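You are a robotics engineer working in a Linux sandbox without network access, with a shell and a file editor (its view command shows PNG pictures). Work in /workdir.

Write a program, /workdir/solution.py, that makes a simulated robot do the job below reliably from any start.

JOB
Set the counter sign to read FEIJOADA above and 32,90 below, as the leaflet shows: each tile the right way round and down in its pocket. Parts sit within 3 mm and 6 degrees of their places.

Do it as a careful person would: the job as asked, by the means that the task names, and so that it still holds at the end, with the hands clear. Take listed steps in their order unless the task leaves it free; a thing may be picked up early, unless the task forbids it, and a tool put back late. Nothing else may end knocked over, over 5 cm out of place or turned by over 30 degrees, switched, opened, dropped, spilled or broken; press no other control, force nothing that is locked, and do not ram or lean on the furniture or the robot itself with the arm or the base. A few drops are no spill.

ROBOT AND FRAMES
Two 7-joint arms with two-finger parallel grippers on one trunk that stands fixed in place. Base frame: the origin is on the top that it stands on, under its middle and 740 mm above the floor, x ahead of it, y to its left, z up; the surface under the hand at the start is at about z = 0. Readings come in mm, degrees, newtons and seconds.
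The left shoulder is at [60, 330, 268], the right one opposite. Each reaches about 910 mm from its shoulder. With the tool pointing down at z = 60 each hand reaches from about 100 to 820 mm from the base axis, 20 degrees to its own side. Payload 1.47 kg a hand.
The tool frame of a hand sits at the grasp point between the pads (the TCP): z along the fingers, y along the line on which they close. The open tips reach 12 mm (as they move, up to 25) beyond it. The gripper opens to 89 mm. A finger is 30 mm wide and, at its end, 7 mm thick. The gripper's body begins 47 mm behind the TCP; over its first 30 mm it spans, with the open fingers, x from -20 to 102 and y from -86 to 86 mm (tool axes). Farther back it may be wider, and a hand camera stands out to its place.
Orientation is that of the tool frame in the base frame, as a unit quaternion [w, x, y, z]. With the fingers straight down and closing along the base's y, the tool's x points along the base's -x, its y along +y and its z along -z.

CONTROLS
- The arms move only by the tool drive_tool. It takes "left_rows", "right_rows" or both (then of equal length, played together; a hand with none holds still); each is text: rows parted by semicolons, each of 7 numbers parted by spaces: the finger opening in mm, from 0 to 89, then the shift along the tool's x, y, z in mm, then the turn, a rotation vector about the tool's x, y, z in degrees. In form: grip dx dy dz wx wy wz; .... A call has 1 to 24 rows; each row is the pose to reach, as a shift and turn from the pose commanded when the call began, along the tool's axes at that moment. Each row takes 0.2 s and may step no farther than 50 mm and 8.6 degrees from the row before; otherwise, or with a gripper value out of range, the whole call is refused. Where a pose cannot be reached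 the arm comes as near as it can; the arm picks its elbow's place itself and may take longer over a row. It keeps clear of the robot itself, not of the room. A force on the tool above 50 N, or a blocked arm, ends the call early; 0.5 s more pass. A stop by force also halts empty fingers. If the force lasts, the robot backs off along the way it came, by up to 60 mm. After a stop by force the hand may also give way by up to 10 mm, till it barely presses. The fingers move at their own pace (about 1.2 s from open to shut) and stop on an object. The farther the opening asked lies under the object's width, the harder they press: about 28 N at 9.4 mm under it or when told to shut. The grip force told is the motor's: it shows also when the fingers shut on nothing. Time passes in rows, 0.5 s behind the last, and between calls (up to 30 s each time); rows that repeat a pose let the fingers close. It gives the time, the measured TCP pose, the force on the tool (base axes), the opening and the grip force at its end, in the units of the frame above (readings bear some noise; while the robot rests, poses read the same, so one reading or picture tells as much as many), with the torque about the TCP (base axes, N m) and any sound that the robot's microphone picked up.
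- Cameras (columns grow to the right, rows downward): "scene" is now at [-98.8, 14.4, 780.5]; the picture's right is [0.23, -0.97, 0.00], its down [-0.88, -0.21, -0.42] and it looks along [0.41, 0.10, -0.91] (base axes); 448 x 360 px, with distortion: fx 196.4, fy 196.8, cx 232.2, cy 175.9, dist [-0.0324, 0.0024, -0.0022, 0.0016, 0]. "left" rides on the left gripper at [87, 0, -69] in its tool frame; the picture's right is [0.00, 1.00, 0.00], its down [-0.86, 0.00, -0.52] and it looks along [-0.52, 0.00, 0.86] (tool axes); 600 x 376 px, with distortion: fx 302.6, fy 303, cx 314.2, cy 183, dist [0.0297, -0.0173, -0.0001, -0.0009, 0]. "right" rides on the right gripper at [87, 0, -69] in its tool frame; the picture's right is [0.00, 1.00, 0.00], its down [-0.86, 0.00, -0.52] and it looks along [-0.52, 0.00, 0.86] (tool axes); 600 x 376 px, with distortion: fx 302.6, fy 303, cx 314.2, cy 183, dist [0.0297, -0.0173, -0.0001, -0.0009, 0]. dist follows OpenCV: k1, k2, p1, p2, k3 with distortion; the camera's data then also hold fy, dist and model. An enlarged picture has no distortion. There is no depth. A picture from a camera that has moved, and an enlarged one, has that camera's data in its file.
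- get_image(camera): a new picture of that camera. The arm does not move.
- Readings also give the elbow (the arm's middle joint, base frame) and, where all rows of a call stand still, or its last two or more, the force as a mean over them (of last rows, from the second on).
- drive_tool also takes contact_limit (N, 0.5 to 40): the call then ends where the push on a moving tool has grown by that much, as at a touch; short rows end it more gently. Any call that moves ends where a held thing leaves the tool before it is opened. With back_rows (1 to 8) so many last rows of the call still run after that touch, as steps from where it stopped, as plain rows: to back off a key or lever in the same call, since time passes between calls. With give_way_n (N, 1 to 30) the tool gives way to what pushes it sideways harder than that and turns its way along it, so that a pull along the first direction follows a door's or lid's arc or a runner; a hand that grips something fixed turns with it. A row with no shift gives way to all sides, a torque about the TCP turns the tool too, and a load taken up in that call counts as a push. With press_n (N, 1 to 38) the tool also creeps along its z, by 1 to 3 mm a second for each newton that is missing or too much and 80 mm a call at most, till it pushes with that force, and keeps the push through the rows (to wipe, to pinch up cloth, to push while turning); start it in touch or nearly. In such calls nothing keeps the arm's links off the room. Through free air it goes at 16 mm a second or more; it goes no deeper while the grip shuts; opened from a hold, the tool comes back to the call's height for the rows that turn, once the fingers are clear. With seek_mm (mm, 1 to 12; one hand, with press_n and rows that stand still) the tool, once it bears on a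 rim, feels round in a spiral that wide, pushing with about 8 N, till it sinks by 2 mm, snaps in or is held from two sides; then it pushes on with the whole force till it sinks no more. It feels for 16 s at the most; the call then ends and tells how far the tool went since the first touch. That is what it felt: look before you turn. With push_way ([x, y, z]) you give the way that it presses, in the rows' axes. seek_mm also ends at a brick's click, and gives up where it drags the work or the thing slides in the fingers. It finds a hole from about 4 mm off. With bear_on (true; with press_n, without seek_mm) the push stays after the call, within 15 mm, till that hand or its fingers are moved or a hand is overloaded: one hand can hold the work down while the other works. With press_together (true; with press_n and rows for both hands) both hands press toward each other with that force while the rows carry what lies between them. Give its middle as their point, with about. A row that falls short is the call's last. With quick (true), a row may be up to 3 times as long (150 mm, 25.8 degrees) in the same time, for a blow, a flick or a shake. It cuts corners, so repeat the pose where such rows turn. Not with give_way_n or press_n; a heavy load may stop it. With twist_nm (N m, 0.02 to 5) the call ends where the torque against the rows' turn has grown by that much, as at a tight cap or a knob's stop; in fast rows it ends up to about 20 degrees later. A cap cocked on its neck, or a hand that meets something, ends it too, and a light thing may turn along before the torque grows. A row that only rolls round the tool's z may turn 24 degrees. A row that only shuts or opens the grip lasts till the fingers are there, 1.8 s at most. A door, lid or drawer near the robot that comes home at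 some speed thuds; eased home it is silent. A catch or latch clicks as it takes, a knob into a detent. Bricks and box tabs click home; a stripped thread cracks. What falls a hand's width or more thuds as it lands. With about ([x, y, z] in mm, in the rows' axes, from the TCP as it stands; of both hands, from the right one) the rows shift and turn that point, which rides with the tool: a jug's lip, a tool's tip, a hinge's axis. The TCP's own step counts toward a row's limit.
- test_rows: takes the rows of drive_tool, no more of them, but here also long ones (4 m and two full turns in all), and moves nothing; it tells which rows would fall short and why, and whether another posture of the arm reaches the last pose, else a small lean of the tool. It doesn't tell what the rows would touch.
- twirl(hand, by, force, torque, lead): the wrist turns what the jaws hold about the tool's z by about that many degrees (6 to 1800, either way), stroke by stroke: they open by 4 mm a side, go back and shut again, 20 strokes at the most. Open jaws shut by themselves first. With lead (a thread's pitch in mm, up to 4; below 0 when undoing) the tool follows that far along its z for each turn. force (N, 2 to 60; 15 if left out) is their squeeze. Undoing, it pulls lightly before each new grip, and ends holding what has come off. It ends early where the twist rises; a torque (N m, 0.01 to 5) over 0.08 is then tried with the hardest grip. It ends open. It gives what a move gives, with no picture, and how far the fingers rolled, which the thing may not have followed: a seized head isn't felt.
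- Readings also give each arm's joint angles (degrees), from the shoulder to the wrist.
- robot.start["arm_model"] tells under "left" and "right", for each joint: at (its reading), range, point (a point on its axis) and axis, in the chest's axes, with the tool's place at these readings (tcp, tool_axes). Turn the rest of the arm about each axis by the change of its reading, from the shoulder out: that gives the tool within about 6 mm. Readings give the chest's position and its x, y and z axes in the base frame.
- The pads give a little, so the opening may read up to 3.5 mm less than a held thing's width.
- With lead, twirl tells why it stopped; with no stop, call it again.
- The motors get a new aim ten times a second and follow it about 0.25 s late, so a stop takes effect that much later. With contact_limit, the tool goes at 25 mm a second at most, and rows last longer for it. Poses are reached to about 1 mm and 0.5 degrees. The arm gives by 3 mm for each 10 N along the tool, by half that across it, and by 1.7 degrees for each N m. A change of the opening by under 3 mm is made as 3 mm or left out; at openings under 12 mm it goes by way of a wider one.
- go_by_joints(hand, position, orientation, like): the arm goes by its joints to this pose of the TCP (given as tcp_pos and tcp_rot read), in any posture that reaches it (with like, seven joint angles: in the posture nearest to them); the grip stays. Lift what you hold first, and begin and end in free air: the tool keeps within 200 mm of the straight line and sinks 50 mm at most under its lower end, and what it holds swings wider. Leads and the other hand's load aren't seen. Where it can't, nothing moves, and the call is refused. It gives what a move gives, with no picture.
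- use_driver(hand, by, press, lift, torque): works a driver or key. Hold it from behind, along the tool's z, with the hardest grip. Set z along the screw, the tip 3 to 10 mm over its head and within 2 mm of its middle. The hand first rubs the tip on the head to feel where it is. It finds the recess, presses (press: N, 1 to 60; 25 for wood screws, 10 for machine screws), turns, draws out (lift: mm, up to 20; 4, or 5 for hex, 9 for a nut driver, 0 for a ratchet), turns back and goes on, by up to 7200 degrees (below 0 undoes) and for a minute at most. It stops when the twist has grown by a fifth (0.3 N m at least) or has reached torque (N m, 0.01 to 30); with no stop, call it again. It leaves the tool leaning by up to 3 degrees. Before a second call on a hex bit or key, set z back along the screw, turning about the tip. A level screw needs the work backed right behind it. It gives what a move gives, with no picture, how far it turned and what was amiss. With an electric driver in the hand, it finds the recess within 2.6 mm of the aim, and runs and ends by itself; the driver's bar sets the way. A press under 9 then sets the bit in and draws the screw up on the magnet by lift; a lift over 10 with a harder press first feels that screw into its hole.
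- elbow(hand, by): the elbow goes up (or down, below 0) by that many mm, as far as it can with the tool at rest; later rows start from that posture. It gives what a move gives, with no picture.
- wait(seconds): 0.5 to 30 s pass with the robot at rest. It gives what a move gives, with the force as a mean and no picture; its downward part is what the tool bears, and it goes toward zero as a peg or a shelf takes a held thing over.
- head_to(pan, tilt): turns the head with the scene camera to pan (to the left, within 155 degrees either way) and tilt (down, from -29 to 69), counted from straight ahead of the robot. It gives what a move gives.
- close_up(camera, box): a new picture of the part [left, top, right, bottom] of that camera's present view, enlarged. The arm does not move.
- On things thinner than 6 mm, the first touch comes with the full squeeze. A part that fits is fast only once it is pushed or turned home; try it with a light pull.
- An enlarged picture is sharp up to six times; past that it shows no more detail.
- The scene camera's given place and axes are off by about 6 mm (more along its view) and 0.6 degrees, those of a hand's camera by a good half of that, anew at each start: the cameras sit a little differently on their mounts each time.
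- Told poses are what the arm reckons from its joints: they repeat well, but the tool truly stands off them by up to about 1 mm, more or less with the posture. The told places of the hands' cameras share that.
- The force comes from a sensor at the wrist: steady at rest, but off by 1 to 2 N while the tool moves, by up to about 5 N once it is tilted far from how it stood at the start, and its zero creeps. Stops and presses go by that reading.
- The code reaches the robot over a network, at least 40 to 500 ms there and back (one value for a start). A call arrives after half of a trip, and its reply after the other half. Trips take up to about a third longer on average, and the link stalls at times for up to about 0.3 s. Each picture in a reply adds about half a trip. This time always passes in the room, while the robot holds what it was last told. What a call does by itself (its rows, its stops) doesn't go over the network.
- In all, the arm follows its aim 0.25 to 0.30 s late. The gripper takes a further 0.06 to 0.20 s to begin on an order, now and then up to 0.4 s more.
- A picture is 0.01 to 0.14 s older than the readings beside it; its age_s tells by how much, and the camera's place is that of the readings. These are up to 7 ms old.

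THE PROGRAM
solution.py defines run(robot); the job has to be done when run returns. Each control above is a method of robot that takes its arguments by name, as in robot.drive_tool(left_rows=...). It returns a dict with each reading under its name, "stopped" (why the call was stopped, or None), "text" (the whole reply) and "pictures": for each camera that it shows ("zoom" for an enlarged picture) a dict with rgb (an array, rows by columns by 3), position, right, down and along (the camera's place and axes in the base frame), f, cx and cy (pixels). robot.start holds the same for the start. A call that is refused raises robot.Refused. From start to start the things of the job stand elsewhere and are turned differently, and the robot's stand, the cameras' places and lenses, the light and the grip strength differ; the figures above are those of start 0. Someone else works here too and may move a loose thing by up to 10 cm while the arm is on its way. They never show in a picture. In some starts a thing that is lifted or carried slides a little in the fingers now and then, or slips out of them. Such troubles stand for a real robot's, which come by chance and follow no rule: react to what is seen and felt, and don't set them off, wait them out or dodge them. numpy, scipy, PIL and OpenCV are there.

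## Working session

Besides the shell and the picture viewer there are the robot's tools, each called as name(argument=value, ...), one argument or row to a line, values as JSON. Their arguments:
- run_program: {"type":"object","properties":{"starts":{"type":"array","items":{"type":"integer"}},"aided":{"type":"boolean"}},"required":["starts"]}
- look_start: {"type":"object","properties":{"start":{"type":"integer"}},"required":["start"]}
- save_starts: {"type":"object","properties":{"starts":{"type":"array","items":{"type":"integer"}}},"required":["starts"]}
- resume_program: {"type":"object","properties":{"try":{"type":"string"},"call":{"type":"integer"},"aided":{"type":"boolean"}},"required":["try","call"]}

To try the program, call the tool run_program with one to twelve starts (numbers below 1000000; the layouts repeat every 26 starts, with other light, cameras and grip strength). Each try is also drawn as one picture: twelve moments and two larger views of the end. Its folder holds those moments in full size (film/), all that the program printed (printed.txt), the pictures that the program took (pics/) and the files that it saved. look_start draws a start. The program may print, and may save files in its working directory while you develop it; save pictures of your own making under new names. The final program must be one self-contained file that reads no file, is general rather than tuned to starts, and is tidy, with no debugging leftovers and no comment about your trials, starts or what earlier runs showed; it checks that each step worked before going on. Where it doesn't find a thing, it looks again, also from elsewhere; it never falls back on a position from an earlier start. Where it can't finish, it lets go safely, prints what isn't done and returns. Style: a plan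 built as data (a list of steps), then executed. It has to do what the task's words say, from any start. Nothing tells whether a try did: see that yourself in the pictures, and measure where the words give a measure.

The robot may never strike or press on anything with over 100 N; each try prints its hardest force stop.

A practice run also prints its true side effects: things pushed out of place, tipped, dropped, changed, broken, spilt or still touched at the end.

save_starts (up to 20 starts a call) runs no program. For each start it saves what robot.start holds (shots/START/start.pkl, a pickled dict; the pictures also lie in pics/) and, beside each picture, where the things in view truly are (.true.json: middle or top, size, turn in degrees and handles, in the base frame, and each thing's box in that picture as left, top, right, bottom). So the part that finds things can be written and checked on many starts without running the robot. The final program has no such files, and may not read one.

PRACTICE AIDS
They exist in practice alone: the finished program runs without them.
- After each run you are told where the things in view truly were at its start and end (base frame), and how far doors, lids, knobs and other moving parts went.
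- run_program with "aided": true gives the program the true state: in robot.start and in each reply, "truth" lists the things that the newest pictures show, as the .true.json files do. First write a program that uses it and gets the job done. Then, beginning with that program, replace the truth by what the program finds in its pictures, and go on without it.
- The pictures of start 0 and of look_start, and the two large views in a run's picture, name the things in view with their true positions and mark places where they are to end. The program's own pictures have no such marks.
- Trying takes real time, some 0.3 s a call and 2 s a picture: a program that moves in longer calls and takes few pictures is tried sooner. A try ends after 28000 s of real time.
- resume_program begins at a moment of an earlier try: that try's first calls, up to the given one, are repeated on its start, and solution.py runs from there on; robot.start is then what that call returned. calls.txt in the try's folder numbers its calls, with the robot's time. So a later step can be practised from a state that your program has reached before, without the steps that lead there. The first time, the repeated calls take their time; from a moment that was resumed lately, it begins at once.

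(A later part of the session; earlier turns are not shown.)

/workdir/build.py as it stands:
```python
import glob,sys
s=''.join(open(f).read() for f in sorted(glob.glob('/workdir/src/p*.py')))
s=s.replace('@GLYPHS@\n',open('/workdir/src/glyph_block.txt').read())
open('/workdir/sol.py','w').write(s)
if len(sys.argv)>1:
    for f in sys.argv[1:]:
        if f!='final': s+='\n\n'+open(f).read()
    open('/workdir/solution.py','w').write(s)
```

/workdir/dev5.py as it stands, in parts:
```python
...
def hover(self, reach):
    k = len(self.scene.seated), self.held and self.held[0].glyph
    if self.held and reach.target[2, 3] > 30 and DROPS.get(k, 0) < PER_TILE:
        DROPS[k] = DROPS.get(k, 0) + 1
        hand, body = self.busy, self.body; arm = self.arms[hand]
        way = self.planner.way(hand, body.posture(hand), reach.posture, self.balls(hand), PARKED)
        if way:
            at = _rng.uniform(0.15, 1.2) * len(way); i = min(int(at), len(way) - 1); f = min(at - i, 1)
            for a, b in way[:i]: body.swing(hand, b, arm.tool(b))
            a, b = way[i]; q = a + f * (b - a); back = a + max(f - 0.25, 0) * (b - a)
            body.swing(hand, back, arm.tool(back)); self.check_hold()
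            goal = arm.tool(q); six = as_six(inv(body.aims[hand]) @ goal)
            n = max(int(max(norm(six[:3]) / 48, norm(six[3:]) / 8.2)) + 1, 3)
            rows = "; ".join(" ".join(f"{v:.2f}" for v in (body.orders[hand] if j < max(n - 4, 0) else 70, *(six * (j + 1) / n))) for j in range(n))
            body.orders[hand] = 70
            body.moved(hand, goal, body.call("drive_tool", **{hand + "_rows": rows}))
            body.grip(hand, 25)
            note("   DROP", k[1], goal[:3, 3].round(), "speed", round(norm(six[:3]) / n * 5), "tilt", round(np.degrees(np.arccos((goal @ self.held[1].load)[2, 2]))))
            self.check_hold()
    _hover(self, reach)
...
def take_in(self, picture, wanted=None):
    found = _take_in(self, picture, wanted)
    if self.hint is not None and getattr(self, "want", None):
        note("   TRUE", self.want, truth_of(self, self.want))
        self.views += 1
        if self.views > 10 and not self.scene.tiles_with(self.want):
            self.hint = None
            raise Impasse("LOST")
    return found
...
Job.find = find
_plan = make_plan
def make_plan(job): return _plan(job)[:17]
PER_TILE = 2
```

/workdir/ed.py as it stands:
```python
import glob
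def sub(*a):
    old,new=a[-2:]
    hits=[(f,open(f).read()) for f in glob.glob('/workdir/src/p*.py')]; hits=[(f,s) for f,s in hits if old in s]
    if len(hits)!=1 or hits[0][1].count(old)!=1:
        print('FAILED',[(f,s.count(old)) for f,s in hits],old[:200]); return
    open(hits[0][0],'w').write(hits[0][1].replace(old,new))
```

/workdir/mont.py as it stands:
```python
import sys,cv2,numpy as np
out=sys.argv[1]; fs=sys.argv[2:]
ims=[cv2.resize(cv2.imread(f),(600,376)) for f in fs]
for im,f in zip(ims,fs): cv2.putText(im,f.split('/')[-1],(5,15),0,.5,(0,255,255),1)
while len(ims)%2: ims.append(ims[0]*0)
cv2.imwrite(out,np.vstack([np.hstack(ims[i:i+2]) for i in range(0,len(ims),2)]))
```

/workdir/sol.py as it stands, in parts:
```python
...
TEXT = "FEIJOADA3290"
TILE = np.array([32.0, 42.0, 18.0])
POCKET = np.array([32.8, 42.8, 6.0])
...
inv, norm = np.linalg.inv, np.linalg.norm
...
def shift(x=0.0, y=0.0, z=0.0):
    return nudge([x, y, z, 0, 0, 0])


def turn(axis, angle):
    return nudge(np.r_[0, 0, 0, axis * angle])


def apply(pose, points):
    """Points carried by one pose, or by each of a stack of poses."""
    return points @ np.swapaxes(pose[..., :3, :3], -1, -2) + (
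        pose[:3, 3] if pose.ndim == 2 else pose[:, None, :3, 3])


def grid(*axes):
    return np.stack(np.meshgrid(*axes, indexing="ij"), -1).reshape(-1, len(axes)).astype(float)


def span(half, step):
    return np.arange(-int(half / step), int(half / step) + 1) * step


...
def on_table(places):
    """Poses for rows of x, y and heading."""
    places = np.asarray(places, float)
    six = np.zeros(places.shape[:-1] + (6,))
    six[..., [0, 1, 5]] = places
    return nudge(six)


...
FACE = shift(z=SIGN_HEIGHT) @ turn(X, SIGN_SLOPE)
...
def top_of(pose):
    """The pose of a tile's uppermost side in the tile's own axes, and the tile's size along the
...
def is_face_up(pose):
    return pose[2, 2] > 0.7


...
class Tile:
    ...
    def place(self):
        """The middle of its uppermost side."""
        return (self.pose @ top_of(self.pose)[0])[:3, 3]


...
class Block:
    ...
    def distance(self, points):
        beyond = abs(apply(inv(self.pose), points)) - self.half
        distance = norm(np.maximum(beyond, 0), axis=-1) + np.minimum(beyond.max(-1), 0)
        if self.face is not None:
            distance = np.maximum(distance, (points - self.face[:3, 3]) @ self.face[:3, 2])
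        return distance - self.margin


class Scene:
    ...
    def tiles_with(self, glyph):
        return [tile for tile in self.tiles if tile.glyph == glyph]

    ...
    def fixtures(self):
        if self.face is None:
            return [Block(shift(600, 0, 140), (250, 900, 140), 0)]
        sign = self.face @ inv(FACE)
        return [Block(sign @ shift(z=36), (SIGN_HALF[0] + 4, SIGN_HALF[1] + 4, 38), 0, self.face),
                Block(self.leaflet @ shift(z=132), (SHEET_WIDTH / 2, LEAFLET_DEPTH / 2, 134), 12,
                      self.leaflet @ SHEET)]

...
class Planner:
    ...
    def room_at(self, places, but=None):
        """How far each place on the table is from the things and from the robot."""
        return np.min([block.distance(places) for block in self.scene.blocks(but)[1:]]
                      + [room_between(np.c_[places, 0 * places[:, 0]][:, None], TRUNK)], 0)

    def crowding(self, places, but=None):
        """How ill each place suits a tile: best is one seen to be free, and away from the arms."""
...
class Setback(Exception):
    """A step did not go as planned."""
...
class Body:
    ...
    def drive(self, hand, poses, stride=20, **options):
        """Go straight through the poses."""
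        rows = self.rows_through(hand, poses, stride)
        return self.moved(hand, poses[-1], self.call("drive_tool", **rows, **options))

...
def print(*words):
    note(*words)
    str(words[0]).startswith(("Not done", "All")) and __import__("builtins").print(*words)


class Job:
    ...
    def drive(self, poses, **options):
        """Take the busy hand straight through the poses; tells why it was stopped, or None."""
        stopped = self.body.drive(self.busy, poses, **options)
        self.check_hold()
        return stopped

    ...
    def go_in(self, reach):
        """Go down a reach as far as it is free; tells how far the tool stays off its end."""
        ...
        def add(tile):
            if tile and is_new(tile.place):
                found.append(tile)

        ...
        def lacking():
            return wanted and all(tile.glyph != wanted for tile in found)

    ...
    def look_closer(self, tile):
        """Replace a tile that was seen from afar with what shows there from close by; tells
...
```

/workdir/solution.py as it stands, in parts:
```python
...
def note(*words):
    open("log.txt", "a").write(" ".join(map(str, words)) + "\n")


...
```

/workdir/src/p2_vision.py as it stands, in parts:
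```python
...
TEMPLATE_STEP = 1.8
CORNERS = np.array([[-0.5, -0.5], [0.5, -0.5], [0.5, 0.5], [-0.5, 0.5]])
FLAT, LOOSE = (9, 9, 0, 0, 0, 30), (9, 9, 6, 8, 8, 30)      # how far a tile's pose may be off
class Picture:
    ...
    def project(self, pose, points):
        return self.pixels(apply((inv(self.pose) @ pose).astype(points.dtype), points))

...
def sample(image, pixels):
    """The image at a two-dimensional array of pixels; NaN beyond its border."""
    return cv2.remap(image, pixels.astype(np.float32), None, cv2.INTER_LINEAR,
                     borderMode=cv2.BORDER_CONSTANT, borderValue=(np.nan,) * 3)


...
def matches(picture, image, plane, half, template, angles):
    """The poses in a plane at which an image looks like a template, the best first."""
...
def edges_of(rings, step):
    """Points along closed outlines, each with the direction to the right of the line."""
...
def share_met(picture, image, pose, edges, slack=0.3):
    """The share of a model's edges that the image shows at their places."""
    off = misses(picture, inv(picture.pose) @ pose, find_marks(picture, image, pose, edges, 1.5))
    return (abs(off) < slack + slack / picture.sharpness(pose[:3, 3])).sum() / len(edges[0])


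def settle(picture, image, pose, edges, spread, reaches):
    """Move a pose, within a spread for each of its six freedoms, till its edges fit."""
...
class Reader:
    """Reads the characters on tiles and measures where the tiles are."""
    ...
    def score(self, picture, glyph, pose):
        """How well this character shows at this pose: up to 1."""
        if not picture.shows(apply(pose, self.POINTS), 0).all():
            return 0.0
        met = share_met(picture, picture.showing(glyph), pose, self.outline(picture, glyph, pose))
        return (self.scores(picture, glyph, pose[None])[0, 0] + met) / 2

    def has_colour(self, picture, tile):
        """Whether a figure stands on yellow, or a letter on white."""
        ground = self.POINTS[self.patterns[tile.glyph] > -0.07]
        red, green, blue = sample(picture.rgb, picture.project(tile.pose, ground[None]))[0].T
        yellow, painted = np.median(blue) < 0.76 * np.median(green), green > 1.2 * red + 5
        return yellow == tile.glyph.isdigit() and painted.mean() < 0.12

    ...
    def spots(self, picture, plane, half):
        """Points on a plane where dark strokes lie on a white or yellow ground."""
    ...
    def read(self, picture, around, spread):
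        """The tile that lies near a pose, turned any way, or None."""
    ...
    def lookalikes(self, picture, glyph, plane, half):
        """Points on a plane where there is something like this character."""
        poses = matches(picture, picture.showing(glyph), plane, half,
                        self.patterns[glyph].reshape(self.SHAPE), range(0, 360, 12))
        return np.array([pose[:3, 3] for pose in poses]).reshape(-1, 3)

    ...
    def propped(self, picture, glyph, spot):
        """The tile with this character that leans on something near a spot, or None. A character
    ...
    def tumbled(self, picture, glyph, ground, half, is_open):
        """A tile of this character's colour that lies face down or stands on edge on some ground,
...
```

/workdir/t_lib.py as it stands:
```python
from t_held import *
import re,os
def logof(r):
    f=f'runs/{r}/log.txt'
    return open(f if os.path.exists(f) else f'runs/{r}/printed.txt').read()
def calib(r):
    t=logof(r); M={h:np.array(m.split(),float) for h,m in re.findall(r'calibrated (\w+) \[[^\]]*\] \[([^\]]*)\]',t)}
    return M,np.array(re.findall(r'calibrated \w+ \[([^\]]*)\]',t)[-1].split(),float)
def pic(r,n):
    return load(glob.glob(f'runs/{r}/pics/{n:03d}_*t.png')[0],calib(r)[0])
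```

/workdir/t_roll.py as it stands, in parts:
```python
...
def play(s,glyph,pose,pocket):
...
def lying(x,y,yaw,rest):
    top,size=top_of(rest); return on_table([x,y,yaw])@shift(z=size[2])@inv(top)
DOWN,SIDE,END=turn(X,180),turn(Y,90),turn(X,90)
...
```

```bash
cd /workdir; cat > /tmp/e.py <<'E'
from ed import sub
sub('''                if (score > best_score and self.score(picture, glyph, pose) > 0.8
                        and self.has_colour(picture, tile)):''','''                if (score > best_score and -10 < pose[2, 3] - spot[2] < 25
                        and self.score(picture, glyph, pose) > 0.8
                        and self.has_colour(picture, tile)):''')
sub('''        not among them is looked for more closely, and then as a tumbled one."""''','''        not among them is looked for more closely, then as a leaning and as a tumbled one."""''')
sub('''        table, sign = shift(*eye[:2], TILE[2]), scene.face @ shift(z=TILE[2] - POCKET[2] / 2)
        read(table, reader.spots(picture, table, 420), FLAT, on_view)
        read(sign, np.vstack([reader.spots(picture, sign, 200), scene.seats]), LOOSE, on_sign)
        for tile in scene.tiles_with(wanted):
            if lacking() and tile.place[2] > TILE[2] + 3 and is_face_up(tile.pose):
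                add(reader.read(picture, tile.pose, LOOSE))
        if lacking():
            read(table, reader.lookalikes(picture, wanted, table, 420), FLAT, on_view)
            read(sign, reader.lookalikes(picture, wanted, sign, 200), LOOSE, on_sign)
''','''        for tile in scene.tiles_with(wanted):
            if tile.place[2] > TILE[2] + 3 and is_face_up(tile.pose):
                add(reader.read(picture, tile.pose, LOOSE))
        table, sign = shift(*eye[:2], TILE[2]), scene.face @ shift(z=TILE[2] - POCKET[2] / 2)
        low, high = reader.spots(picture, table, 420), reader.spots(picture, sign, 200)
        read(table, low, FLAT, on_view)
        read(sign, np.vstack([high, scene.seats]), LOOSE, on_sign)
        if lacking():
            read(table, reader.lookalikes(picture, wanted, table, 420), FLAT, on_view)
            read(sign, reader.lookalikes(picture, wanted, sign, 200), LOOSE, on_sign)
        for spot in itertools.chain(filter(on_view, low), filter(on_sign, high)):
            if lacking():
                add(reader.propped(picture, wanted, spot))
''')
E
PYTHONPATH=. python3 /tmp/e.py; python3 build.py
cat > t_x.py <<'E'
from t_tum import *
r='024_start16'; M,sign=calib(r); face=on_table(sign)@FACE; rd=Reader()
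for n in (322,325,329,332,335,338):
    p=pic(r,n)
    for dz in (0,-3,-6):
        ground=face@shift(z=dz); image=p.blue; out=[]
        for rest in (turn(Y,90),):
            top,size=top_of(rest); us, vs = (span(side / 2 + 5.5, TEMPLATE_STEP) for side in size[:2])
            inside = np.minimum(size[0] / 2 - abs(us)[:, None], size[1] / 2 - abs(vs)); edges = edges_of([CORNERS[::-1] * size[:2]], 2.5)
            for pose in matches(p,image,ground@shift(z=size[2]),200,np.clip(inside/1.5,-1,1),range(0,180,12)):
                if norm(pose[:2,3]-[320,106])<25:
                    pose=settle(p,image,pose,edges,(4,4,0,0,0,8),(3,1.5)); side=sample(image,p.project(pose,grid(us,vs,[0])[None]))[0]
                    out.append((pose[:3,3].round(),np.percentile(side[inside.ravel()>3],(4,90)).round(),round(share_met(p,image,pose,edges,.5),2)))
        print(n,dz,out)
E
export OMP_NUM_THREADS=1 OPENBLAS_NUM_THREADS=1; python3 t_x.py| sed 's/array//g'; python3 mont.py view/a.png runs/024_start16/pics/3{25,32,38}_left.png
```

```text
322 0 [(([318., 107.,  85.]), ([211., 216.]), np.float64(1.0))]
322 -3 [(([319., 107.,  82.]), ([210., 217.]), np.float64(1.0))]
322 -6 [(([319., 106.,  79.]), ([210., 217.]), np.float64(1.0))]
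325 0 [(([317., 108.,  85.]), ([186., 204.]), np.float64(0.5))]
325 -3 [(([318., 107.,  82.]), ([186., 204.]), np.float64(0.83))]
325 -6 [(([319., 106.,  79.]), ([185., 204.]), np.float64(1.0))]
329 0 [(([320., 104.,  85.]), ([221., 225.]), np.float64(0.96))]
329 -3 [(([319., 105.,  82.]), ([221., 225.]), np.float64(1.0))]
329 -6 [(([319., 106.,  79.]), ([221., 225.]), np.float64(1.0))]
332 0 [(([317., 108.,  85.]), ([188., 206.]), np.float64(0.5))]
332 -3 [(([318., 107.,  82.]), ([188., 206.]), np.float64(0.87))]
332 -6 [(([319., 106.,  79.]), ([189., 206.]), np.float64(1.0))]
335 0 [(([317., 112.,  85.]), ([201., 210.]), np.float64(0.67))]
335 -3 [(([318., 110.,  82.]), ([201., 210.]), np.float64(1.0))]
335 -6 [(([320., 107.,  79.]), ([201., 210.]), np.float64(1.0))]
338 0 [(([317., 108.,  85.]), ([191., 211.]), np.float64(0.5))]
338 -3 [(([318., 107.,  82.]), ([191., 210.]), np.float64(0.98))]
338 -6 [(([319., 106.,  79.]), ([191., 210.]), np.float64(1.0))]
```

```bash
cd /workdir; cat > /tmp/e.py <<'E'
from ed import sub
sub('''        table, sign = shift(*eye[:2], TILE[2]), scene.face @ shift(z=TILE[2] - POCKET[2] / 2)
''','''        grounds = shift(*eye[:2]), scene.face @ shift(z=-POCKET[2] / 2)
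        table, sign = (ground @ shift(z=TILE[2]) for ground in grounds)
''')
sub('''            add(reader.tumbled(picture, wanted, shift(*eye[:2]), 420, on_view)
                or reader.tumbled(picture, wanted, scene.face, 200, on_sign))''','''            add(reader.tumbled(picture, wanted, grounds[0], 420, on_view)
                or reader.tumbled(picture, wanted, grounds[1], 200, on_sign))''')
sub('''        costs = self.crowding(tile.place + steps, tile) / 2
        best, limit = None, np.inf if tile.place[2] < TILE[2] + 3 else 0
        for cost, step in sorted(zip(costs, steps), key=lambda pair: pair[0])[:12]:
            rooms = self.room_at(np.linspace(tile.place, tile.place + step, 12), tile)
''','''        place = np.r_[tile.place[:2], TILE[2]]
        costs = self.crowding(place + steps, tile) / 2
        best, limit = None, np.inf if self.scene.fixtures()[0].distance(place) > 0 else 0
        for cost, step in sorted(zip(costs, steps), key=lambda pair: pair[0])[:12]:
            rooms = self.room_at(np.linspace(place, place + step, 12), tile)
''')
sub('''        felt = self.go_in(reach) < 4 and self.drive([shift(z=-7) @ touch], stride=1, contact_limit=4)
''','''        felt = self.go_in(reach) < 12 and self.drive([shift(z=-8) @ touch], stride=1,
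                                                     contact_limit=4)
''')
sub('''            raise Setback("the tile was not felt where it had been seen")
''','''            raise Setback("the tile was not felt where it had been seen")
        self.look_closer(tile)
''')
E
PYTHONPATH=. python3 /tmp/e.py; python3 build.py
cat > t_x.py <<'E'
from t_roll import *
def tilted(x,y,yaw,tilt,toward):
    R=turn(Z,toward+90)@turn(X,tilt); R=turn(np.cross(Z,apply(turn(Z,toward),X)),tilt)@turn(Z,yaw)
    h=abs(R[2,:3])@TILE/2; return shift(x,y,h)@R@shift(z=9)
for s,g,pose in [(22,'3',tilted(193,339,-51,33,170)),(11,'2',tilted(197,78,-53,37,180)),(11,'3',tilted(194,215,101,42,180)),(13,'3',tilted(57,50,-87,31,45)),(11,'F',tilted(505,148,-96,56,175)),(16,'9',lying(57,-35,162,SIDE)),(16,'9',lying(57,-35,-18,SIDE)),(16,'9',lying(57,-35,72,SIDE)),(13,'I',lying(554,219,-84,SIDE)),(13,'I',lying(554,219,6,SIDE)),(13,'I',lying(554,219,186,SIDE)),(22,'J',lying(132,371,-147,np.eye(4)))]:
    play(s,g,pose,TEXT.index(g))
E
export OMP_NUM_THREADS=1 OPENBLAS_NUM_THREADS=1; time python3 t_x.py
```

```text
22 3 [188. 340.  29.]: DRAG[-55.  95.] L c75 l25 s31 SET 3s
11 2 [192.  78.  30.]: L c120 l45 s4 SET 2s
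11 3 [188. 215.  29.]: R c150 l20 s9 SET 2s
13 3 [60. 53. 29.]: R c47 l42 s32 SET 2s
11 F [517. 147.  40.]: DRAG[-55.  95.] R c0 l4 s3 >[130. -10.  18.] up1 l60 s83 w2; R c49 l15 s19 SET 3s
16 9 [ 57. -35.  32.]: DRAG[ 30. -52.] L c19 l15 s10 >[130. -70.  32.] up0 l15 s45 w1; L c0 l30 s47 >[130. -70.  18.] up1 l60 s29 w2; R c0 l0 s4 SET 6s
16 9 [ 57. -35.  32.]: L c0 l30 s501 >[130. -70.  18.] up1 l60 s29 w2; R c0 l0 s4 SET 1s
16 9 [ 57. -35.  32.]: DRAG[ 30. -52.] R c0 l0 s15 >[130. -30.  32.] up0 l0 s0 w2; R c18 l24 s15 >[ 370. -230.   18.] up1 l66 s61 w3; R c0 l0 s0 SET 5s
13 I [554. 219.  32.]: NONE 5s
13 I [554. 219.  32.]: NONE 5s
13 I [554. 219.  32.]: NONE 5s
22 J [132. 371.  18.]: NONE 12s
real	0m49.672s
user	0m48.940s
sys	0m0.576s
```

```bash
cd /workdir; python3 - <<'E'
s=open('dev5.py').read()
s=s.replace("self.views > 10","self.views > 16").replace("def make_plan(job): return _plan(job)[:17]\n","").replace("_plan = make_plan\n","")
s=s.replace("k = len(self.scene.seated), self.held and self.held[0].glyph","k = self.held and (self.held[0].glyph, sum(TEXT[j] == self.held[0].glyph for j in self.scene.seated))").replace('note("   DROP", k[1]','note("   DROP", k[0]')
open('dev5.py','w').write(s)
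E
python3 build.py dev5.py; tail -22 solution.py
```

```text
            body.grip(hand, 25)
            note("   DROP", k[0], goal[:3, 3].round(), "speed", round(norm(six[:3]) / n * 5), "tilt", round(np.degrees(np.arccos((goal @ self.held[1].load)[2, 2]))))
            self.check_hold()
    _hover(self, reach)
Job.hover = hover
_take_in = Job.take_in
def take_in(self, picture, wanted=None):
    found = _take_in(self, picture, wanted)
    if self.hint is not None and getattr(self, "want", None):
        note("   TRUE", self.want, truth_of(self, self.want))
        self.views += 1
        if self.views > 16 and not self.scene.tiles_with(self.want):
            self.hint = None
            raise Impasse("LOST")
    return found
Job.take_in = take_in
def find(self, glyph):
    self.want, self.views = glyph, 0
    try: return _find(self, glyph)
    finally: self.want = None
Job.find = find
PER_TILE = 2
```

run_program(
  starts=[22,11,3,7,19,24],
  aided=true,
)

```text
start 22: the program ran to its end; ended at 2025 s after 1111 calls; force stops 0; side effects: none; picture: runs/025_start22/film.png
truly, at the start (base frame, mm): letter f tile middle [429.0, -31.0, 9.0], turned 68.0 degrees; letter e tile middle [205.0, -77.0, 9.0], turned -17.0 degrees; letter i tile middle [415.0, 606.0, 9.0], turned -48.0 degrees; letter j tile middle [256.0, 496.0, 9.0], turned 159.0 degrees; letter o tile middle [335.0, -8.0, 9.0], turned -162.0 degrees; letter d tile middle [344.0, -280.0, 9.0], turned -8.0 degrees; letter a tile middle [208.0, -217.0, 9.0], turned -58.0 degrees; figure two tile middle [458.0, -93.0, 9.0], turned 83.0 degrees; figure nine tile middle [285.0, -84.0, 9.0], turned -85.0 degrees; figure zero tile middle [347.0, 712.0, 9.0], turned -165.0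 degrees; counter sign middle [306.0, 250.0, 36.0], turned -90.0 degrees; sign leaflet middle [576.0, 237.0, 133.0], turned -91.0 degrees; letter r tile middle [420.0, 500.0, 9.0], turned -93.0 degrees
truly, at the end (base frame, mm): letter f tile middle [327.0, 390.0, 57.0], turned -90.0 degrees; letter e tile middle [326.0, 350.0, 56.0], turned -90.0 degrees; letter i tile middle [326.0, 310.0, 56.0], turned -90.0 degrees; letter j tile middle [327.0, 270.0, 57.0], turned -90.0 degrees; letter o tile middle [326.0, 230.0, 56.0], turned 90.0 degrees; letter a tile middle [327.0, 190.0, 57.0], turned -90.0 degrees; letter d tile middle [326.0, 150.0, 56.0], turned -90.0 degrees; letter a tile middle [326.0, 110.0, 56.0], turned -90.0 degrees; figure three tile middle [257.0, 290.0, 38.0], turned -90.0 degrees; figure two tile middle [257.0, 250.0, 38.0], turned -90.0 degrees; figure nine tile middle [257.0, 194.0, 38.0], turned -90.0 degrees; figure zero tile middle [257.0, 154.0, 38.0], turned -90.0 degrees
All tiles are set.

start 11: the program ran to its end; ended at 1900 s after 1065 calls; force stops 0; side effects: none; picture: runs/025_start11/film.png
truly, at the start (base frame, mm): letter f tile middle [444.0, -129.0, 9.0], turned -78.0 degrees; letter e tile middle [210.0, -71.0, 9.0], turned -1.0 degrees; letter i tile middle [570.0, 481.0, 9.0], turned -26.0 degrees; letter j tile middle [351.0, 413.0, 9.0], turned -78.0 degrees; letter o tile middle [286.0, -96.0, 9.0], turned -176.0 degrees; letter d tile middle [346.0, -224.0, 9.0], turned 90.0 degrees; letter a tile middle [179.0, -295.0, 9.0], turned -135.0 degrees; figure three tile middle [231.0, 380.0, 9.0], turned -147.0 degrees; figure two tile middle [352.0, -123.0, 9.0], turned -85.0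 degrees; figure nine tile middle [202.0, -187.0, 9.0], turned -15.0 degrees; figure zero tile middle [237.0, 497.0, 9.0], turned 94.0 degrees; counter sign middle [306.0, 150.0, 36.0], turned -90.0 degrees; sign leaflet middle [607.0, 130.0, 133.0], turned -96.0 degrees; letter r tile middle [420.0, 400.0, 9.0], turned -93.0 degrees
truly, at the end (base frame, mm): letter f tile middle [326.0, 290.0, 56.0], turned -90.0 degrees; letter e tile middle [326.0, 250.0, 56.0], turned -90.0 degrees; letter i tile middle [326.0, 210.0, 56.0], turned -90.0 degrees; letter j tile middle [326.0, 170.0, 56.0], turned -90.0 degrees; letter o tile middle [326.0, 130.0, 56.0], turned 90.0 degrees; letter a tile middle [326.0, 90.0, 56.0], turned -90.0 degrees; letter d tile middle [326.0, 50.0, 56.0], turned -90.0 degrees; letter a tile middle [326.0, 10.0, 57.0], turned -90.0 degrees; figure three tile middle [257.0, 190.0, 38.0], turned -90.0 degrees; figure two tile middle [257.0, 150.0, 38.0], turned -90.0 degrees; figure nine tile middle [257.0, 94.0, 38.0], turned -90.0 degrees; figure zero tile middle [257.0, 53.0, 38.0], turned -90.0 degrees
All tiles are set.

start 3: the program ran to its end; ended at 3606 s after 1717 calls; force stops 0; side effects: none; picture: runs/025_start3/film.png
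truly, at the start (base frame, mm): letter f tile middle [455.0, -197.0, 9.0], turned 33.0 degrees; letter e tile middle [174.0, -146.0, 9.0], turned 110.0 degrees; letter i tile middle [551.0, 439.0, 9.0], turned -48.0 degrees; letter j tile middle [216.0, 384.0, 9.0], turned 90.0 degrees; letter o tile middle [285.0, -104.0, 9.0], turned -95.0 degrees; letter d tile middle [528.0, -252.0, 9.0], turned -103.0 degrees; letter a tile middle [343.0, -307.0, 9.0], turned 142.0 degrees; figure three tile middle [247.0, 478.0, 9.0], turned 157.0 degrees; figure two tile middle [384.0, -188.0, 9.0], turned -179.0 degrees; figure nine tile middle [267.0, -246.0, 9.0], turned -85.0 degrees; figure zero tile middle [348.0, 548.0, 9.0], turned -87.0 degrees; sign leaflet middle [606.0, 132.0, 133.0], turned -79.0 degrees; counter sign middle [306.0, 150.0, 36.0], turned -90.0 degrees; letter r tile middle [420.0, 400.0, 9.0], turned -93.0 degrees; figure five tile middle [335.0, 480.0, 9.0], turned -83.0 degrees
truly, at the end (base frame, mm): letter f tile middle [326.0, 290.0, 56.0], turned -90.0 degrees; letter e tile middle [327.0, 250.0, 57.0], turned -90.0 degrees; letter i tile middle [327.0, 210.0, 57.0], turned -90.0 degrees; letter j tile middle [326.0, 170.0, 56.0], turned -90.0 degrees; letter o tile middle [326.0, 130.0, 57.0], turned -89.0 degrees; letter d tile middle [327.0, 50.0, 57.0], turned -90.0 degrees; letter a tile middle [327.0, 90.0, 57.0], turned -90.0 degrees; figure three tile middle [257.0, 190.0, 38.0], turned -90.0 degrees; figure two tile middle [257.0, 150.0, 38.0], turned -90.0 degrees; figure nine tile middle [257.0, 94.0, 38.0], turned -91.0 degrees; figure zero tile middle [257.0, 54.0, 38.0], turned 90.0 degrees
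Not done: A not set.

start 7: the program ran to its end; ended at 8365 s after 6242 calls; force stops 0; side effects: none; picture: runs/025_start7/film.png
truly, at the start (base frame, mm): letter f tile middle [477.0, -77.0, 9.0], turned 72.0 degrees; letter e tile middle [213.0, -124.0, 9.0], turned 140.0 degrees; letter i tile middle [500.0, 561.0, 9.0], turned 63.0 degrees; letter o tile middle [372.0, -2.0, 9.0], turned -156.0 degrees; letter a tile middle [356.0, 520.0, 9.0], turned -91.0 degrees; letter d tile middle [479.0, -249.0, 9.0], turned 74.0 degrees; letter a tile middle [164.0, -218.0, 9.0], turned 93.0 degrees; figure two tile middle [312.0, -87.0, 9.0], turned 39.0 degrees; figure nine tile middle [251.0, 31.0, 9.0], turned -70.0 degrees; figure zero tile middle [413.0, 597.0, 9.0], turned -88.0 degrees; sign leaflet middle [556.0, 246.0, 133.0], turned -86.0 degrees; counter sign middle [306.0, 250.0, 36.0], turned -90.0 degrees; letter r tile middle [420.0, 500.0, 9.0], turned -93.0 degrees; figure five tile middle [335.0, 580.0, 9.0], turned -83.0 degrees
truly, at the end (base frame, mm): letter f tile middle [322.0, 383.0, 56.0], turned -89.0 degrees; letter e tile middle [323.0, 343.0, 56.0], turned -89.0 degrees; letter i tile middle [324.0, 303.0, 56.0], turned -89.0 degrees; letter j tile middle [325.0, 263.0, 57.0], turned -88.0 degrees; letter o tile middle [326.0, 223.0, 56.0], turned -89.0 degrees; letter a tile middle [327.0, 183.0, 57.0], turned -89.0 degrees; letter d tile middle [327.0, 143.0, 56.0], turned -89.0 degrees; letter a tile middle [329.0, 103.0, 57.0], turned -89.0 degrees; figure three tile middle [255.0, 282.0, 38.0], turned -89.0 degrees; figure two tile middle [256.0, 242.0, 38.0], turned -89.0 degrees; figure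 nine tile middle [257.0, 185.0, 38.0], turned -89.0 degrees; figure zero tile middle [258.0, 146.0, 38.0], turned 91.0 degrees
All tiles are set.

start 19: the program ran to its end; ended at 2415 s after 1203 calls; force stops 0; side effects: none; picture: runs/025_start19/film.png
truly, at the start (base frame, mm): letter f tile middle [449.0, -230.0, 9.0], turned 153.0 degrees; letter e tile middle [148.0, -2.0, 9.0], turned 1.0 degrees; letter i tile middle [494.0, 528.0, 9.0], turned 5.0 degrees; letter j tile middle [337.0, 401.0, 9.0], turned -168.0 degrees; letter o tile middle [426.0, -77.0, 9.0], turned 75.0 degrees; letter d tile middle [315.0, -284.0, 9.0], turned -129.0 degrees; letter a tile middle [111.0, -205.0, 9.0], turned 86.0 degrees; figure three tile middle [169.0, 381.0, 9.0], turned -108.0 degrees; figure two tile middle [316.0, -78.0, 9.0], turned 5.0 degrees; figure nine tile middle [168.0, -73.0, 9.0], turned 172.0 degrees; figure zero tile middle [501.0, 616.0, 9.0], turned 102.0 degrees; sign leaflet middle [585.0, 202.0, 133.0], turned -91.0 degrees; counter sign middle [306.0, 150.0, 36.0], turned -90.0 degrees; letter r tile middle [420.0, 400.0, 9.0], turned -93.0 degrees; figure five tile middle [335.0, 480.0, 9.0], turned -83.0 degrees
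truly, at the end (base frame, mm): letter f tile middle [326.0, 290.0, 57.0], turned -90.0 degrees; letter e tile middle [327.0, 250.0, 57.0], turned -90.0 degrees; letter i tile middle [327.0, 210.0, 57.0], turned -90.0 degrees; letter j tile middle [327.0, 170.0, 57.0], turned -90.0 degrees; letter o tile middle [326.0, 130.0, 56.0], turned 91.0 degrees; letter a tile middle [326.0, 89.0, 56.0], turned -90.0 degrees; letter d tile middle [327.0, 50.0, 57.0], turned -90.0 degrees; letter a tile middle [326.0, 10.0, 56.0], turned -90.0 degrees; figure three tile middle [257.0, 190.0, 38.0], turned -90.0 degrees; figure two tile middle [257.0, 150.0, 38.0], turned -90.0 degrees; figure nine tile middle [257.0, 94.0, 38.0], turned -90.0 degrees; figure zero tile middle [257.0, 54.0, 38.0], turned 90.0 degrees
All tiles are set.

start 24: the program ran to its end; ended at 2237 s after 1285 calls; force stops 0; side effects: none; picture: runs/025_start24/film.png
truly, at the start (base frame, mm): letter f tile middle [536.0, -215.0, 9.0], turned 50.0 degrees; letter e tile middle [173.0, -93.0, 9.0], turned 47.0 degrees; letter i tile middle [502.0, 422.0, 9.0], turned 74.0 degrees; letter j tile middle [307.0, 331.0, 9.0], turned -109.0 degrees; letter o tile middle [289.0, -141.0, 9.0], turned -113.0 degrees; letter a tile middle [180.0, 418.0, 9.0], turned -120.0 degrees; letter d tile middle [425.0, -286.0, 9.0], turned 171.0 degrees; letter a tile middle [155.0, -277.0, 9.0], turned 121.0 degrees; figure three tile middle [159.0, 335.0, 9.0], turned 118.0 degrees; figure two tile middle [395.0, -222.0, 9.0], turned 15.0 degrees; figure nine tile middle [302.0, -247.0, 9.0], turned 66.0 degrees; figure zero tile middle [542.0, 506.0, 9.0], turned 122.0 degrees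; counter sign middle [306.0, 100.0, 36.0], turned -90.0 degrees; sign leaflet middle [586.0, 70.0, 133.0], turned -76.0 degrees; letter r tile middle [420.0, 350.0, 9.0], turned -93.0 degrees
truly, at the end (base frame, mm): letter f tile middle [326.0, 239.0, 56.0], turned -90.0 degrees; letter e tile middle [326.0, 200.0, 56.0], turned -90.0 degrees; letter i tile middle [326.0, 160.0, 56.0], turned -90.0 degrees; letter j tile middle [327.0, 120.0, 57.0], turned -90.0 degrees; letter o tile middle [326.0, 80.0, 56.0], turned 90.0 degrees; letter a tile middle [326.0, 40.0, 56.0], turned -90.0 degrees; letter d tile middle [326.0, -1.0, 56.0], turned -90.0 degrees; letter a tile middle [326.0, -40.0, 56.0], turned -90.0 degrees; figure three tile middle [257.0, 140.0, 38.0], turned -90.0 degrees; figure two tile middle [257.0, 99.0, 38.0], turned -90.0 degrees; figure nine tile middle [257.0, 44.0, 38.0], turned -90.0 degrees; figure zero tile middle [257.0, 4.0, 38.0], turned 90.0 degrees
All tiles are set.
```

```bash
cd /workdir; for s in 22 11 3 7 19 24; do echo "== $s: $(grep -c DROP runs/025_start$s/log.txt) drops"; grep -nE "^set|Trace|Error|STOP" runs/025_start$s/log.txt | grep -v "slipped out" | cut -c1-110 | awk '{k=$0; sub(/^[0-9]+:/,"",k); if (k==p) c++; else {if (p!="") print l, (c>1?"x" c:""); l=$0; c=1}; p=k} END {print l, (c>1?"x" c:"")}' | head -40; done
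```

```text
== 22: 24 drops
27:set the F: the F is out of reach 
264:set the A: the tile was not where it had been seen 
268:set the A: the tile needs another grasp 
363:set the A: the A is out of reach 
555:set the F: the left arm found no clear way 
575:set the F: the tile was not where it had been seen 
== 11: 24 drops
57:set the F: the tile was not where it had been seen 
90:set the E: the right arm found no clear way 
== 3: 20 drops
30:   STOPPED go_by_joints 175.4 stopped (right hand): the held thing left the tool; the commanded pose is now 
83:set the E: the right arm found no clear way 
102:set the E: the tile was not where it had been seen 
188:set the I: the tile's face is not on this side 
217:   STOPPED go_by_joints 805.9 stopped (left hand): the held thing left the tool; the commanded pose is now 
228:set the J: go_by_joints was refused: it found no way there; nothing moved 
453:set the A: LOST 
780:set the A: no tile A is to be seen x2
== 7: 24 drops
40:set the F: the right arm found no clear way 
45:set the F: the tile was not where it had been seen 
171:set the I: the tile did not go down into its pocket x8
332:set the J: the tile did not go down into its pocket x9
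590:set the O: the tile did not go down into its pocket x18
957:set the A: the tile did not go down into its pocket x18
1296:set the D: the left arm found no clear way 
1304:set the D: the tile was not where it had been seen 
1357:set the D: the tile did not go down into its pocket x14
1630:set the A: the tile did not go down into its pocket x20
2044:set the 3: the tile did not go down into its pocket x17
2380:set the 2: the tile needs another grasp 
2384:set the 2: the tile was not where it had been seen 
2390:set the 2: the right arm found no clear way 
2413:set the 2: the tile did not go down into its pocket x15
2699:set the 9: the tile was not where it had been seen 
2735:set the 9: the tile did not go down into its pocket x10
2974:set the 0: the tile needs another grasp x2
3013:set the 0: the tile did not go down into its pocket x8
3295:set the A: the tile needs another grasp 
3328:set the A: the tile does not sit in its pocket 
== 19: 24 drops
193:set the O: the fingers did not get hold of the tile 
225:set the O: the tile's face is not on this side 
359:set the A: the tile was not where it had been seen 
398:set the 3: the tile was not felt where it had been seen 
514:set the 2: the tile was not where it had been seen 
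553:set the 9: the tile needs another grasp 
593:set the 0: the tile's face is not on this side 
== 24: 24 drops
43:set the F: the fingers did not get hold of the tile 
130:set the I: the tile needs another grasp x2
160:set the I: the tile's face is not on this side x2
225:set the J: the tile's face is not on this side 
243:set the J: the tile was not where it had been seen 
279:set the O: the tile was not where it had been seen x2
295:set the O: the tile does not lie well in the fingers 
316:set the A: the arm can't go in this way 
331:set the A: the tile was not where it had been seen x2
361:set the A: the right arm found no clear way x2
493:set the 3: the arm can't go in this way 
579:set the 2: the tile was not where it had been seen 
607:set the 9: the tile's face is not on this side 
617:set the 9: the tile was not where it had been seen 
```

```bash
cd /workdir; grep calibrated runs/025_start7/log.txt; sed -n 60,215p runs/025_start7/log.txt | grep -v "   pic" | cut -c1-150
```

```text
calibrated right [305.57 249.31 -89.95] [ 2.55  1.64  0.47  0.09  0.06 -0.07] [234, 240, 232] 0.34
calibrated left [305.55 249.64 -90.17] [ 0.25 -0.93 -5.19 -0.09  0.28  0.05] [240, 240, 240] 0.35
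   search E [330.  10.  18.] 798 True
   saw [('E', 212.0, -124.0, 18.0, 1.0), ('2', 311.0, -88.0, 18.0, 1.0)]
  take E left [ 212. -124.   18.] cost 0 42.0 0 [ 72.  11.  -0. 125.  -0.  44.  32.]
   saw [('A', 163.0, -218.0, 18.0, 1.0)]
   in False [-0.3  0.1 -0.   0.   0.  -0.1]
  insert 99 [ 23. -71. -35. 176. -41.  60. 113.]
   DROP E [301. 350. 151.] speed 92 tilt 15
   SLIP [[0.0, 0.97, 0.26, 300.2], [1.0, -0.0, 0.0, 349.5], [0.0, 0.26, -0.97, 151.2]] 245.3
set the E: the E slipped out of the fingers
   search E [300. 340.  80.] 1063 True
   saw [('E', 172.0, 316.0, 18.0, -1.0)]
   TRUE E [([172.0, 316.0, 9.0], 168.0, 180, [32.0, 42.0, 18.0])]
   saw [('E', 172.0, 315.0, 18.0, -1.0)]
   TRUE E [([172.0, 316.0, 9.0], 168.0, 180, [32.0, 42.0, 18.0])]
  take E right [172. 315.  18.] cost 79 42.0 28 [  58.   55.    8.   63.   37.   78. -118.]
   seated E [-6. -6.  0.  0. -0.  0.] 0.0
   in False [-0.2 -0.3 -0.  -0.   0.1  0. ]
  lay [130. 210.   0.] [  55.   17.   13.  127.   70.   40. -125.]
   held E [ 2.640e+01  0.000e+00 -3.810e+00  1.000e-02  3.533e+01 -3.000e-02] [-0.14 -0.04] 0.71
   in False [ 0.4  0.5 -0.3 -0.1 -0.   0.1]
  take E left [130. 210.  18.] cost 0 42.0 2 [ 53. -20.  -0. 159.   4.  71.   5.]
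   in False [-0.3  0.3  0.3  0.  -0.1 -0.1]
  lay [124.  96.  16.] [  23.   39.   39.  111.   -3.   96. -155.]
   held E [ 1.108e+01 -0.000e+00 -1.954e+01  5.000e-02  3.161e+01  3.000e-02] [-0.12  0.2 ] -0.87
   in False [ 0.7 -0.1 -0.1 -0.1  0.2 -0.1]
  take E right [130.  90.  32.] cost 0 42.0 46 [ 68.  26.  30. 107. -31.  78. -22.]
   in False [-0.3 -0.2 -0.3  0.2 -0.2  0. ]
  lay [130.  10.  18.] [  40.    3.   -4.  156.   70.   66. -157.]
   held E [-0.52 -0.02 -0.43 -0.   -0.4   0.07] [0.97 0.97] 0.5
   in False [ 0.2  0.3 -0.3 -0.2  0.2 -0.1]
  take E left [130.  10.  18.] cost 19 42.0 16 [  73.   -4.   -0.  141.    8.   56. -158.]
   in False [ 0.1 -0.1 -0.2 -0.  -0.2 -0.2]
  insert 44 [ -22.  -54.   -2.  174.   23.   55. -128.]
   DROP E [300. 364. 153.] speed 87 tilt 15
   SLIP [[-0.07, -0.97, 0.25, 299.7], [-0.97, -0.0, -0.26, 363.3], [0.25, -0.26, -0.93, 153.3]] 403.0
set the E: the E slipped out of the fingers
   search E [300. 340.  80.] 1063 True
   saw [('E', 253.0, 298.0, 45.0, 1.0)]
   TRUE E [([255.0, 299.0, 43.0], -94.0, 15, [32.0, 42.0, 18.0])]
   saw [('E', 253.0, 299.0, 51.0, 1.0)]
  take E right [253. 299.  51.] cost 19 42.0 4 [ 76.  27.  -2. 102.  -4.  35.  -8.]
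   seated E [-3.2  3.2  0.   0.   0.   0.5] 0.45
   in False [ 0.3  0.4 -0.3  0.2 -0.2 -0. ]
  insert 9 [ 75.  38.  -4.  82. -11.  41. -12.]
   held E [-0.22 -0.02  2.47  0.01  0.24  0.06] [0.95 0.95] -0.97
   sign [0.68 0.58 0.47 0.2 ] 76
   down [0. 0.] [0.1 0.5] 3.5
   down [ 0.8 -0.2] [ 0.5 -0.7] 2.5
   down [ 0.  -0.8] [ 0.7 -0.4] 2.5
   down [ 1.2 -1. ] [ 0.  -0.8] 3.6
   down [1.5 0. ] [ 1.6 -0.5] -0.6
   seated E [ 0.7 -0.5 -2.2  0.4 -0.4  0. ] 0.98
  take I left [500. 560.  18.] cost 0 42.0 0 [-28.  14.  -0. 121.  -0.  45.  35.]
   in False [ 0.4 -0.3 -0.1  0.1 -0.1  0.1]
  insert 99 [ 35. -71. -34. 176. -43.  62. 126.]
   DROP I [301. 309. 151.] speed 178 tilt 15
   SLIP [[-0.0, 0.97, 0.26, 300.3], [1.0, 0.0, -0.0, 309.2], [-0.0, 0.26, -0.97, 151.3]] 502.7
set the I: the I slipped out of the fingers
   search I [300. 309.  80.] 1063 True
   saw [('I', 152.0, 399.0, 18.0, 1.0)]
   TRUE I [([153.0, 399.0, 9.0], -131.0, 0, [32.0, 42.0, 18.0])]
  take I left [152. 399.  18.] cost 97 42.0 15 [-43. -32.  -0. 167.   3.  74.   4.]
   seated I [-6. -6.  0. -0.  0. -0.] 0.0
   in False [-0.7 -0.2  0.1  0.3 -0.2  0.2]
  insert 30 [ 32. -40.   5. 167. -32.  62. -33.]
   DROP I [301. 284. 151.] speed 76 tilt 15
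   SLIP [[0.12, -0.97, 0.23, 300.7], [-0.88, -0.0, 0.47, 284.1], [-0.45, -0.26, -0.85, 150.7]] 529.9
set the I: the I slipped out of the fingers
   search I [300. 279.  80.] 1063 True
   saw [('I', 159.0, 296.0, 32.0, 0.0)]
   TRUE I [([159.0, 296.0, 16.0], -153.0, 90, [32.0, 42.0, 18.0])]
   saw [('I', 159.0, 295.0, 32.0, 0.0)]
   TRUE I [([159.0, 296.0, 16.0], -153.0, 90, [32.0, 42.0, 18.0])]
  drag I right [159. 295.  32.] [ -19. -108.    0.] 49 [  57.   73.    8.   34.   42.  104. -121.]
   in False [ 0.6  0.1  0.1  0.1 -0.3  0.1]
   drawn None [ -19.  -104.2  -25.3]
   saw [('I', 159.0, 290.0, 18.0, 1.0)]
  drag I left [159. 290.  18.] [ -19. -108.    0.] 43 [   1.  -25.  -12.  164.    9.   79. -163.]
   in False [ 0.2  0.2  0.  -0.  -0.1 -0.4]
   drawn None [ -18.9 -107.8   -2.5]
   saw [('I', 140.0, 182.0, 18.0, 1.0)]
  take I right [140. 182.  18.] cost 0 42.0 0 [ 81.  18.   0. 115.   0.  47.   6.]
   seated I [-6. -6.  0. -0.  0. -0.] 0.0
   in False [ 0.6  0.4 -0.4  0.   0.2  0.1]
  insert 10 [ 76.  44.  -3.  68. -14.  64. -11.]
   held I [-0.03  0.02  0.43 -0.01  0.28 -0.01] [0.94 0.86] 1.0
   sign [-4.09 -1.76  0.47  1.09] 45
set the I: the tile did not go down into its pocket
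  lay [130.  53.  18.] [ 80.  -4.  -0. 144.  -0.  40.  80.]
   move: go_by_joints was refused: it found no way there; n [ 75.  44.  -1.  66. -15.  67. -11.] [ 80.  -4.  -0. 144.  -0.  40.  80.]
   held I [-0.02 -0.11  0.   -0.03  0.19 -0.03] [0.9  0.83] 1.0
   in False [ 0.5 -0.3 -0.8 -0.2 -0.2 -0.1]
  take I right [130.  53.  18.] cost 0 42.0 0 [ 80.  -4.  -0. 143.   0.  40.  80.]
   in False [ 0.2 -0.1  1.1 -0.1  0.2 -0. ]
  insert 10 [ 76.  44.  -3.  67. -13.  64. -12.]
   move: go_by_joints was refused: it found no way there; n [ 74.  -4.   5. 143.   1.  41.  79.] [ 76.  44.  -3.  67. -13.  64. -12.]
   move: go_by_joints was refused: it found no way there; n [ 75.   9.   7. 115.  -1.  56.  82.] [ 76.  44.  -3.  67. -13.  64. -12.]
   held I [-0.78  0.02  1.49  0.09  0.16  0.09] [0.95 0.95] 1.0
   sign [-0.02 -0.09  0.36  0.08] 45
set the I: the tile did not go down into its pocket
  lay [130.  53.  18.] [ 80.  -4.  -0. 143.  -0.  40.  80.]
   move: go_by_joints was refused: it found no way there; n [ 75.  44.  -1.  66. -16.  67. -11.] [ 80.  -4.  -0. 143.  -0.  40.  80.]
   held I [ 0.11 -0.02 -0.09 -0.01  0.19 -0.  ] [0.91 0.92] 1.0
   in False [ 0.7  0.1 -0.7 -0.  -0.  -0.2]
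  take I right [130.  53.  18.] cost 0 42.0 0 [ 80.  -4.  -0. 143.   0.  40.  80.]
   in False [ 0.3 -0.1  0.4 -0.2  0.2 -0.1]
  insert 10 [ 76.  44.  -3.  67. -13.  64. -12.]
   move: go_by_joints was refused: it found no way there; n [ 74.  -4.   5. 144.   0.  40.  79.] [ 76.  44.  -3.  67. -13.  64. -12.]
   move: go_by_joints was refused: it found no way there; n [ 76.   8.   7. 116.  -2.  56.  83.] [ 76.  44.  -3.  67. -13.  64. -12.]
   held I [-0.8  -0.06  1.21  0.    0.37  0.01] [0.95 0.95] 1.0
   sign [-0.48  0.33  0.29  0.01] 44
set the I: the tile did not go down into its pocket
  lay [130.  53.  18.] [ 80.  -4.  -0. 143.  -1.  40.  80.]
   move: go_by_joints was refused: it found no way there; n [ 75.  44.  -1.  66. -15.  66. -11.] [ 80.  -4.  -0. 143.  -1.  40.  80.]
   held I [ 0.13  0.04 -0.2   0.04  0.09  0.05] [0.92 0.92] 1.0
   in True [ 0.4 -0.4 -0.8  0.  -0.1  0.2]
  take I right [130.  53.  18.] cost 0 42.0 0 [ 80.  -4.  -0. 143.   0.  40.  80.]
   in False [-0.1  0.6  0.8 -0.1  0.3  0.1]
  insert 10 [ 76.  45.  -3.  67. -13.  64. -12.]
   move: go_by_joints was refused: it found no way there; n [ 75.  -4.   5. 144.   1.  40.  79.] [ 76.  45.  -3.  67. -13.  64. -12.]
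   move: go_by_joints was refused: it found no way there; n [ 76.   8.   6. 116.  -1.  56.  83.] [ 76.  45.  -3.  67. -13.  64. -12.]
   held I [-0.4  -0.01  1.3   0.02 -0.16  0.02] [0.95 0.95] 1.0
   sign [0.16 0.24 0.27 0.02] 47
```

```bash
cd /workdir; head -c 600 runs/025_start7/calls.txt; echo; sed -n 160,172p runs/025_start7/log.txt | cut -c1-150; grep -n "" runs/025_start7/calls.txt | awk -F'[ :]+' '{print}' | sed -n 345,372p | cut -c1-260
```

```text
1 1.2 s drive_tool
2 2.6 s drive_tool
3 5.0 s go_by_joints
4 7.4 s go_by_joints
5 9.4 s go_by_joints
6 11.5 s go_by_joints
7 15.1 s go_by_joints
8 16.4 s head_to
9 17.5 s wait
10 17.6 s get_image
11 19.6 s go_by_joints
12 22.5 s go_by_joints
13 25.6 s go_by_joints
14 26.7 s wait
15 26.8 s get_image
16 29.9 s go_by_joints
17 31.0 s wait
18 31.1 s get_image
19 35.9 s go_by_joints
20 39.4 s go_by_joints
21 40.5 s wait
22 40.5 s get_image
23 50.9 s go_by_joints
24 53.2 s go_by_joints
25 56.2 s go_by_joints
26 59.7 s go_by_joints
27 61.5 s go_by_joints
28 62.6 s wait
29 62.6 s get_image
30 66.8 s g
   drawn None [ -18.9 -107.8   -2.5]
   pic 625.2 left
   saw [('I', 140.0, 182.0, 18.0, 1.0)]
  take I right [140. 182.  18.] cost 0 42.0 0 [ 81.  18.   0. 115.   0.  47.   6.]
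   pic 643.7 right
   seated I [-6. -6.  0. -0.  0. -0.] 0.0
   in False [ 0.6  0.4 -0.4  0.   0.2  0.1]
  insert 10 [ 76.  44.  -3.  68. -14.  64. -11.]
   pic 655.9 right
   held I [-0.03  0.02  0.43 -0.01  0.28 -0.01] [0.94 0.86] 1.0
   sign [-4.09 -1.76  0.47  1.09] 45
set the I: the tile did not go down into its pocket
  lay [130.  53.  18.] [ 80.  -4.  -0. 144.  -0.  40.  80.]
345:345 646.6 s drive_tool
346:346 648.4 s drive_tool
347:347 649.8 s drive_tool
348:348 651.4 s drive_tool
349:349 653.4 s go_by_joints
350:350 654.8 s go_by_joints
351:351 654.9 s test_rows
352:352 655.9 s wait
353:353 656.0 s get_image
354:354 659.8 s drive_tool
355:355 662.1 s drive_tool
356:356 664.0 s go_by_joints
357:357 666.6 s go_by_joints
358:358 666.6 s test_rows
359:359 667.7 s wait
360:360 667.8 s get_image
361:361 670.4 s drive_tool
362:362 672.1 s drive_tool
363:363 673.4 s drive_tool
364:364 674.9 s drive_tool
365:365 675.9 s go_by_joints
366:366 676.0 s test_rows
367:367 677.0 s wait
368:368 677.1 s get_image
369:369 679.9 s drive_tool
370:370 681.7 s drive_tool
371:371 682.9 s drive_tool
372:372 684.5 s drive_tool
```

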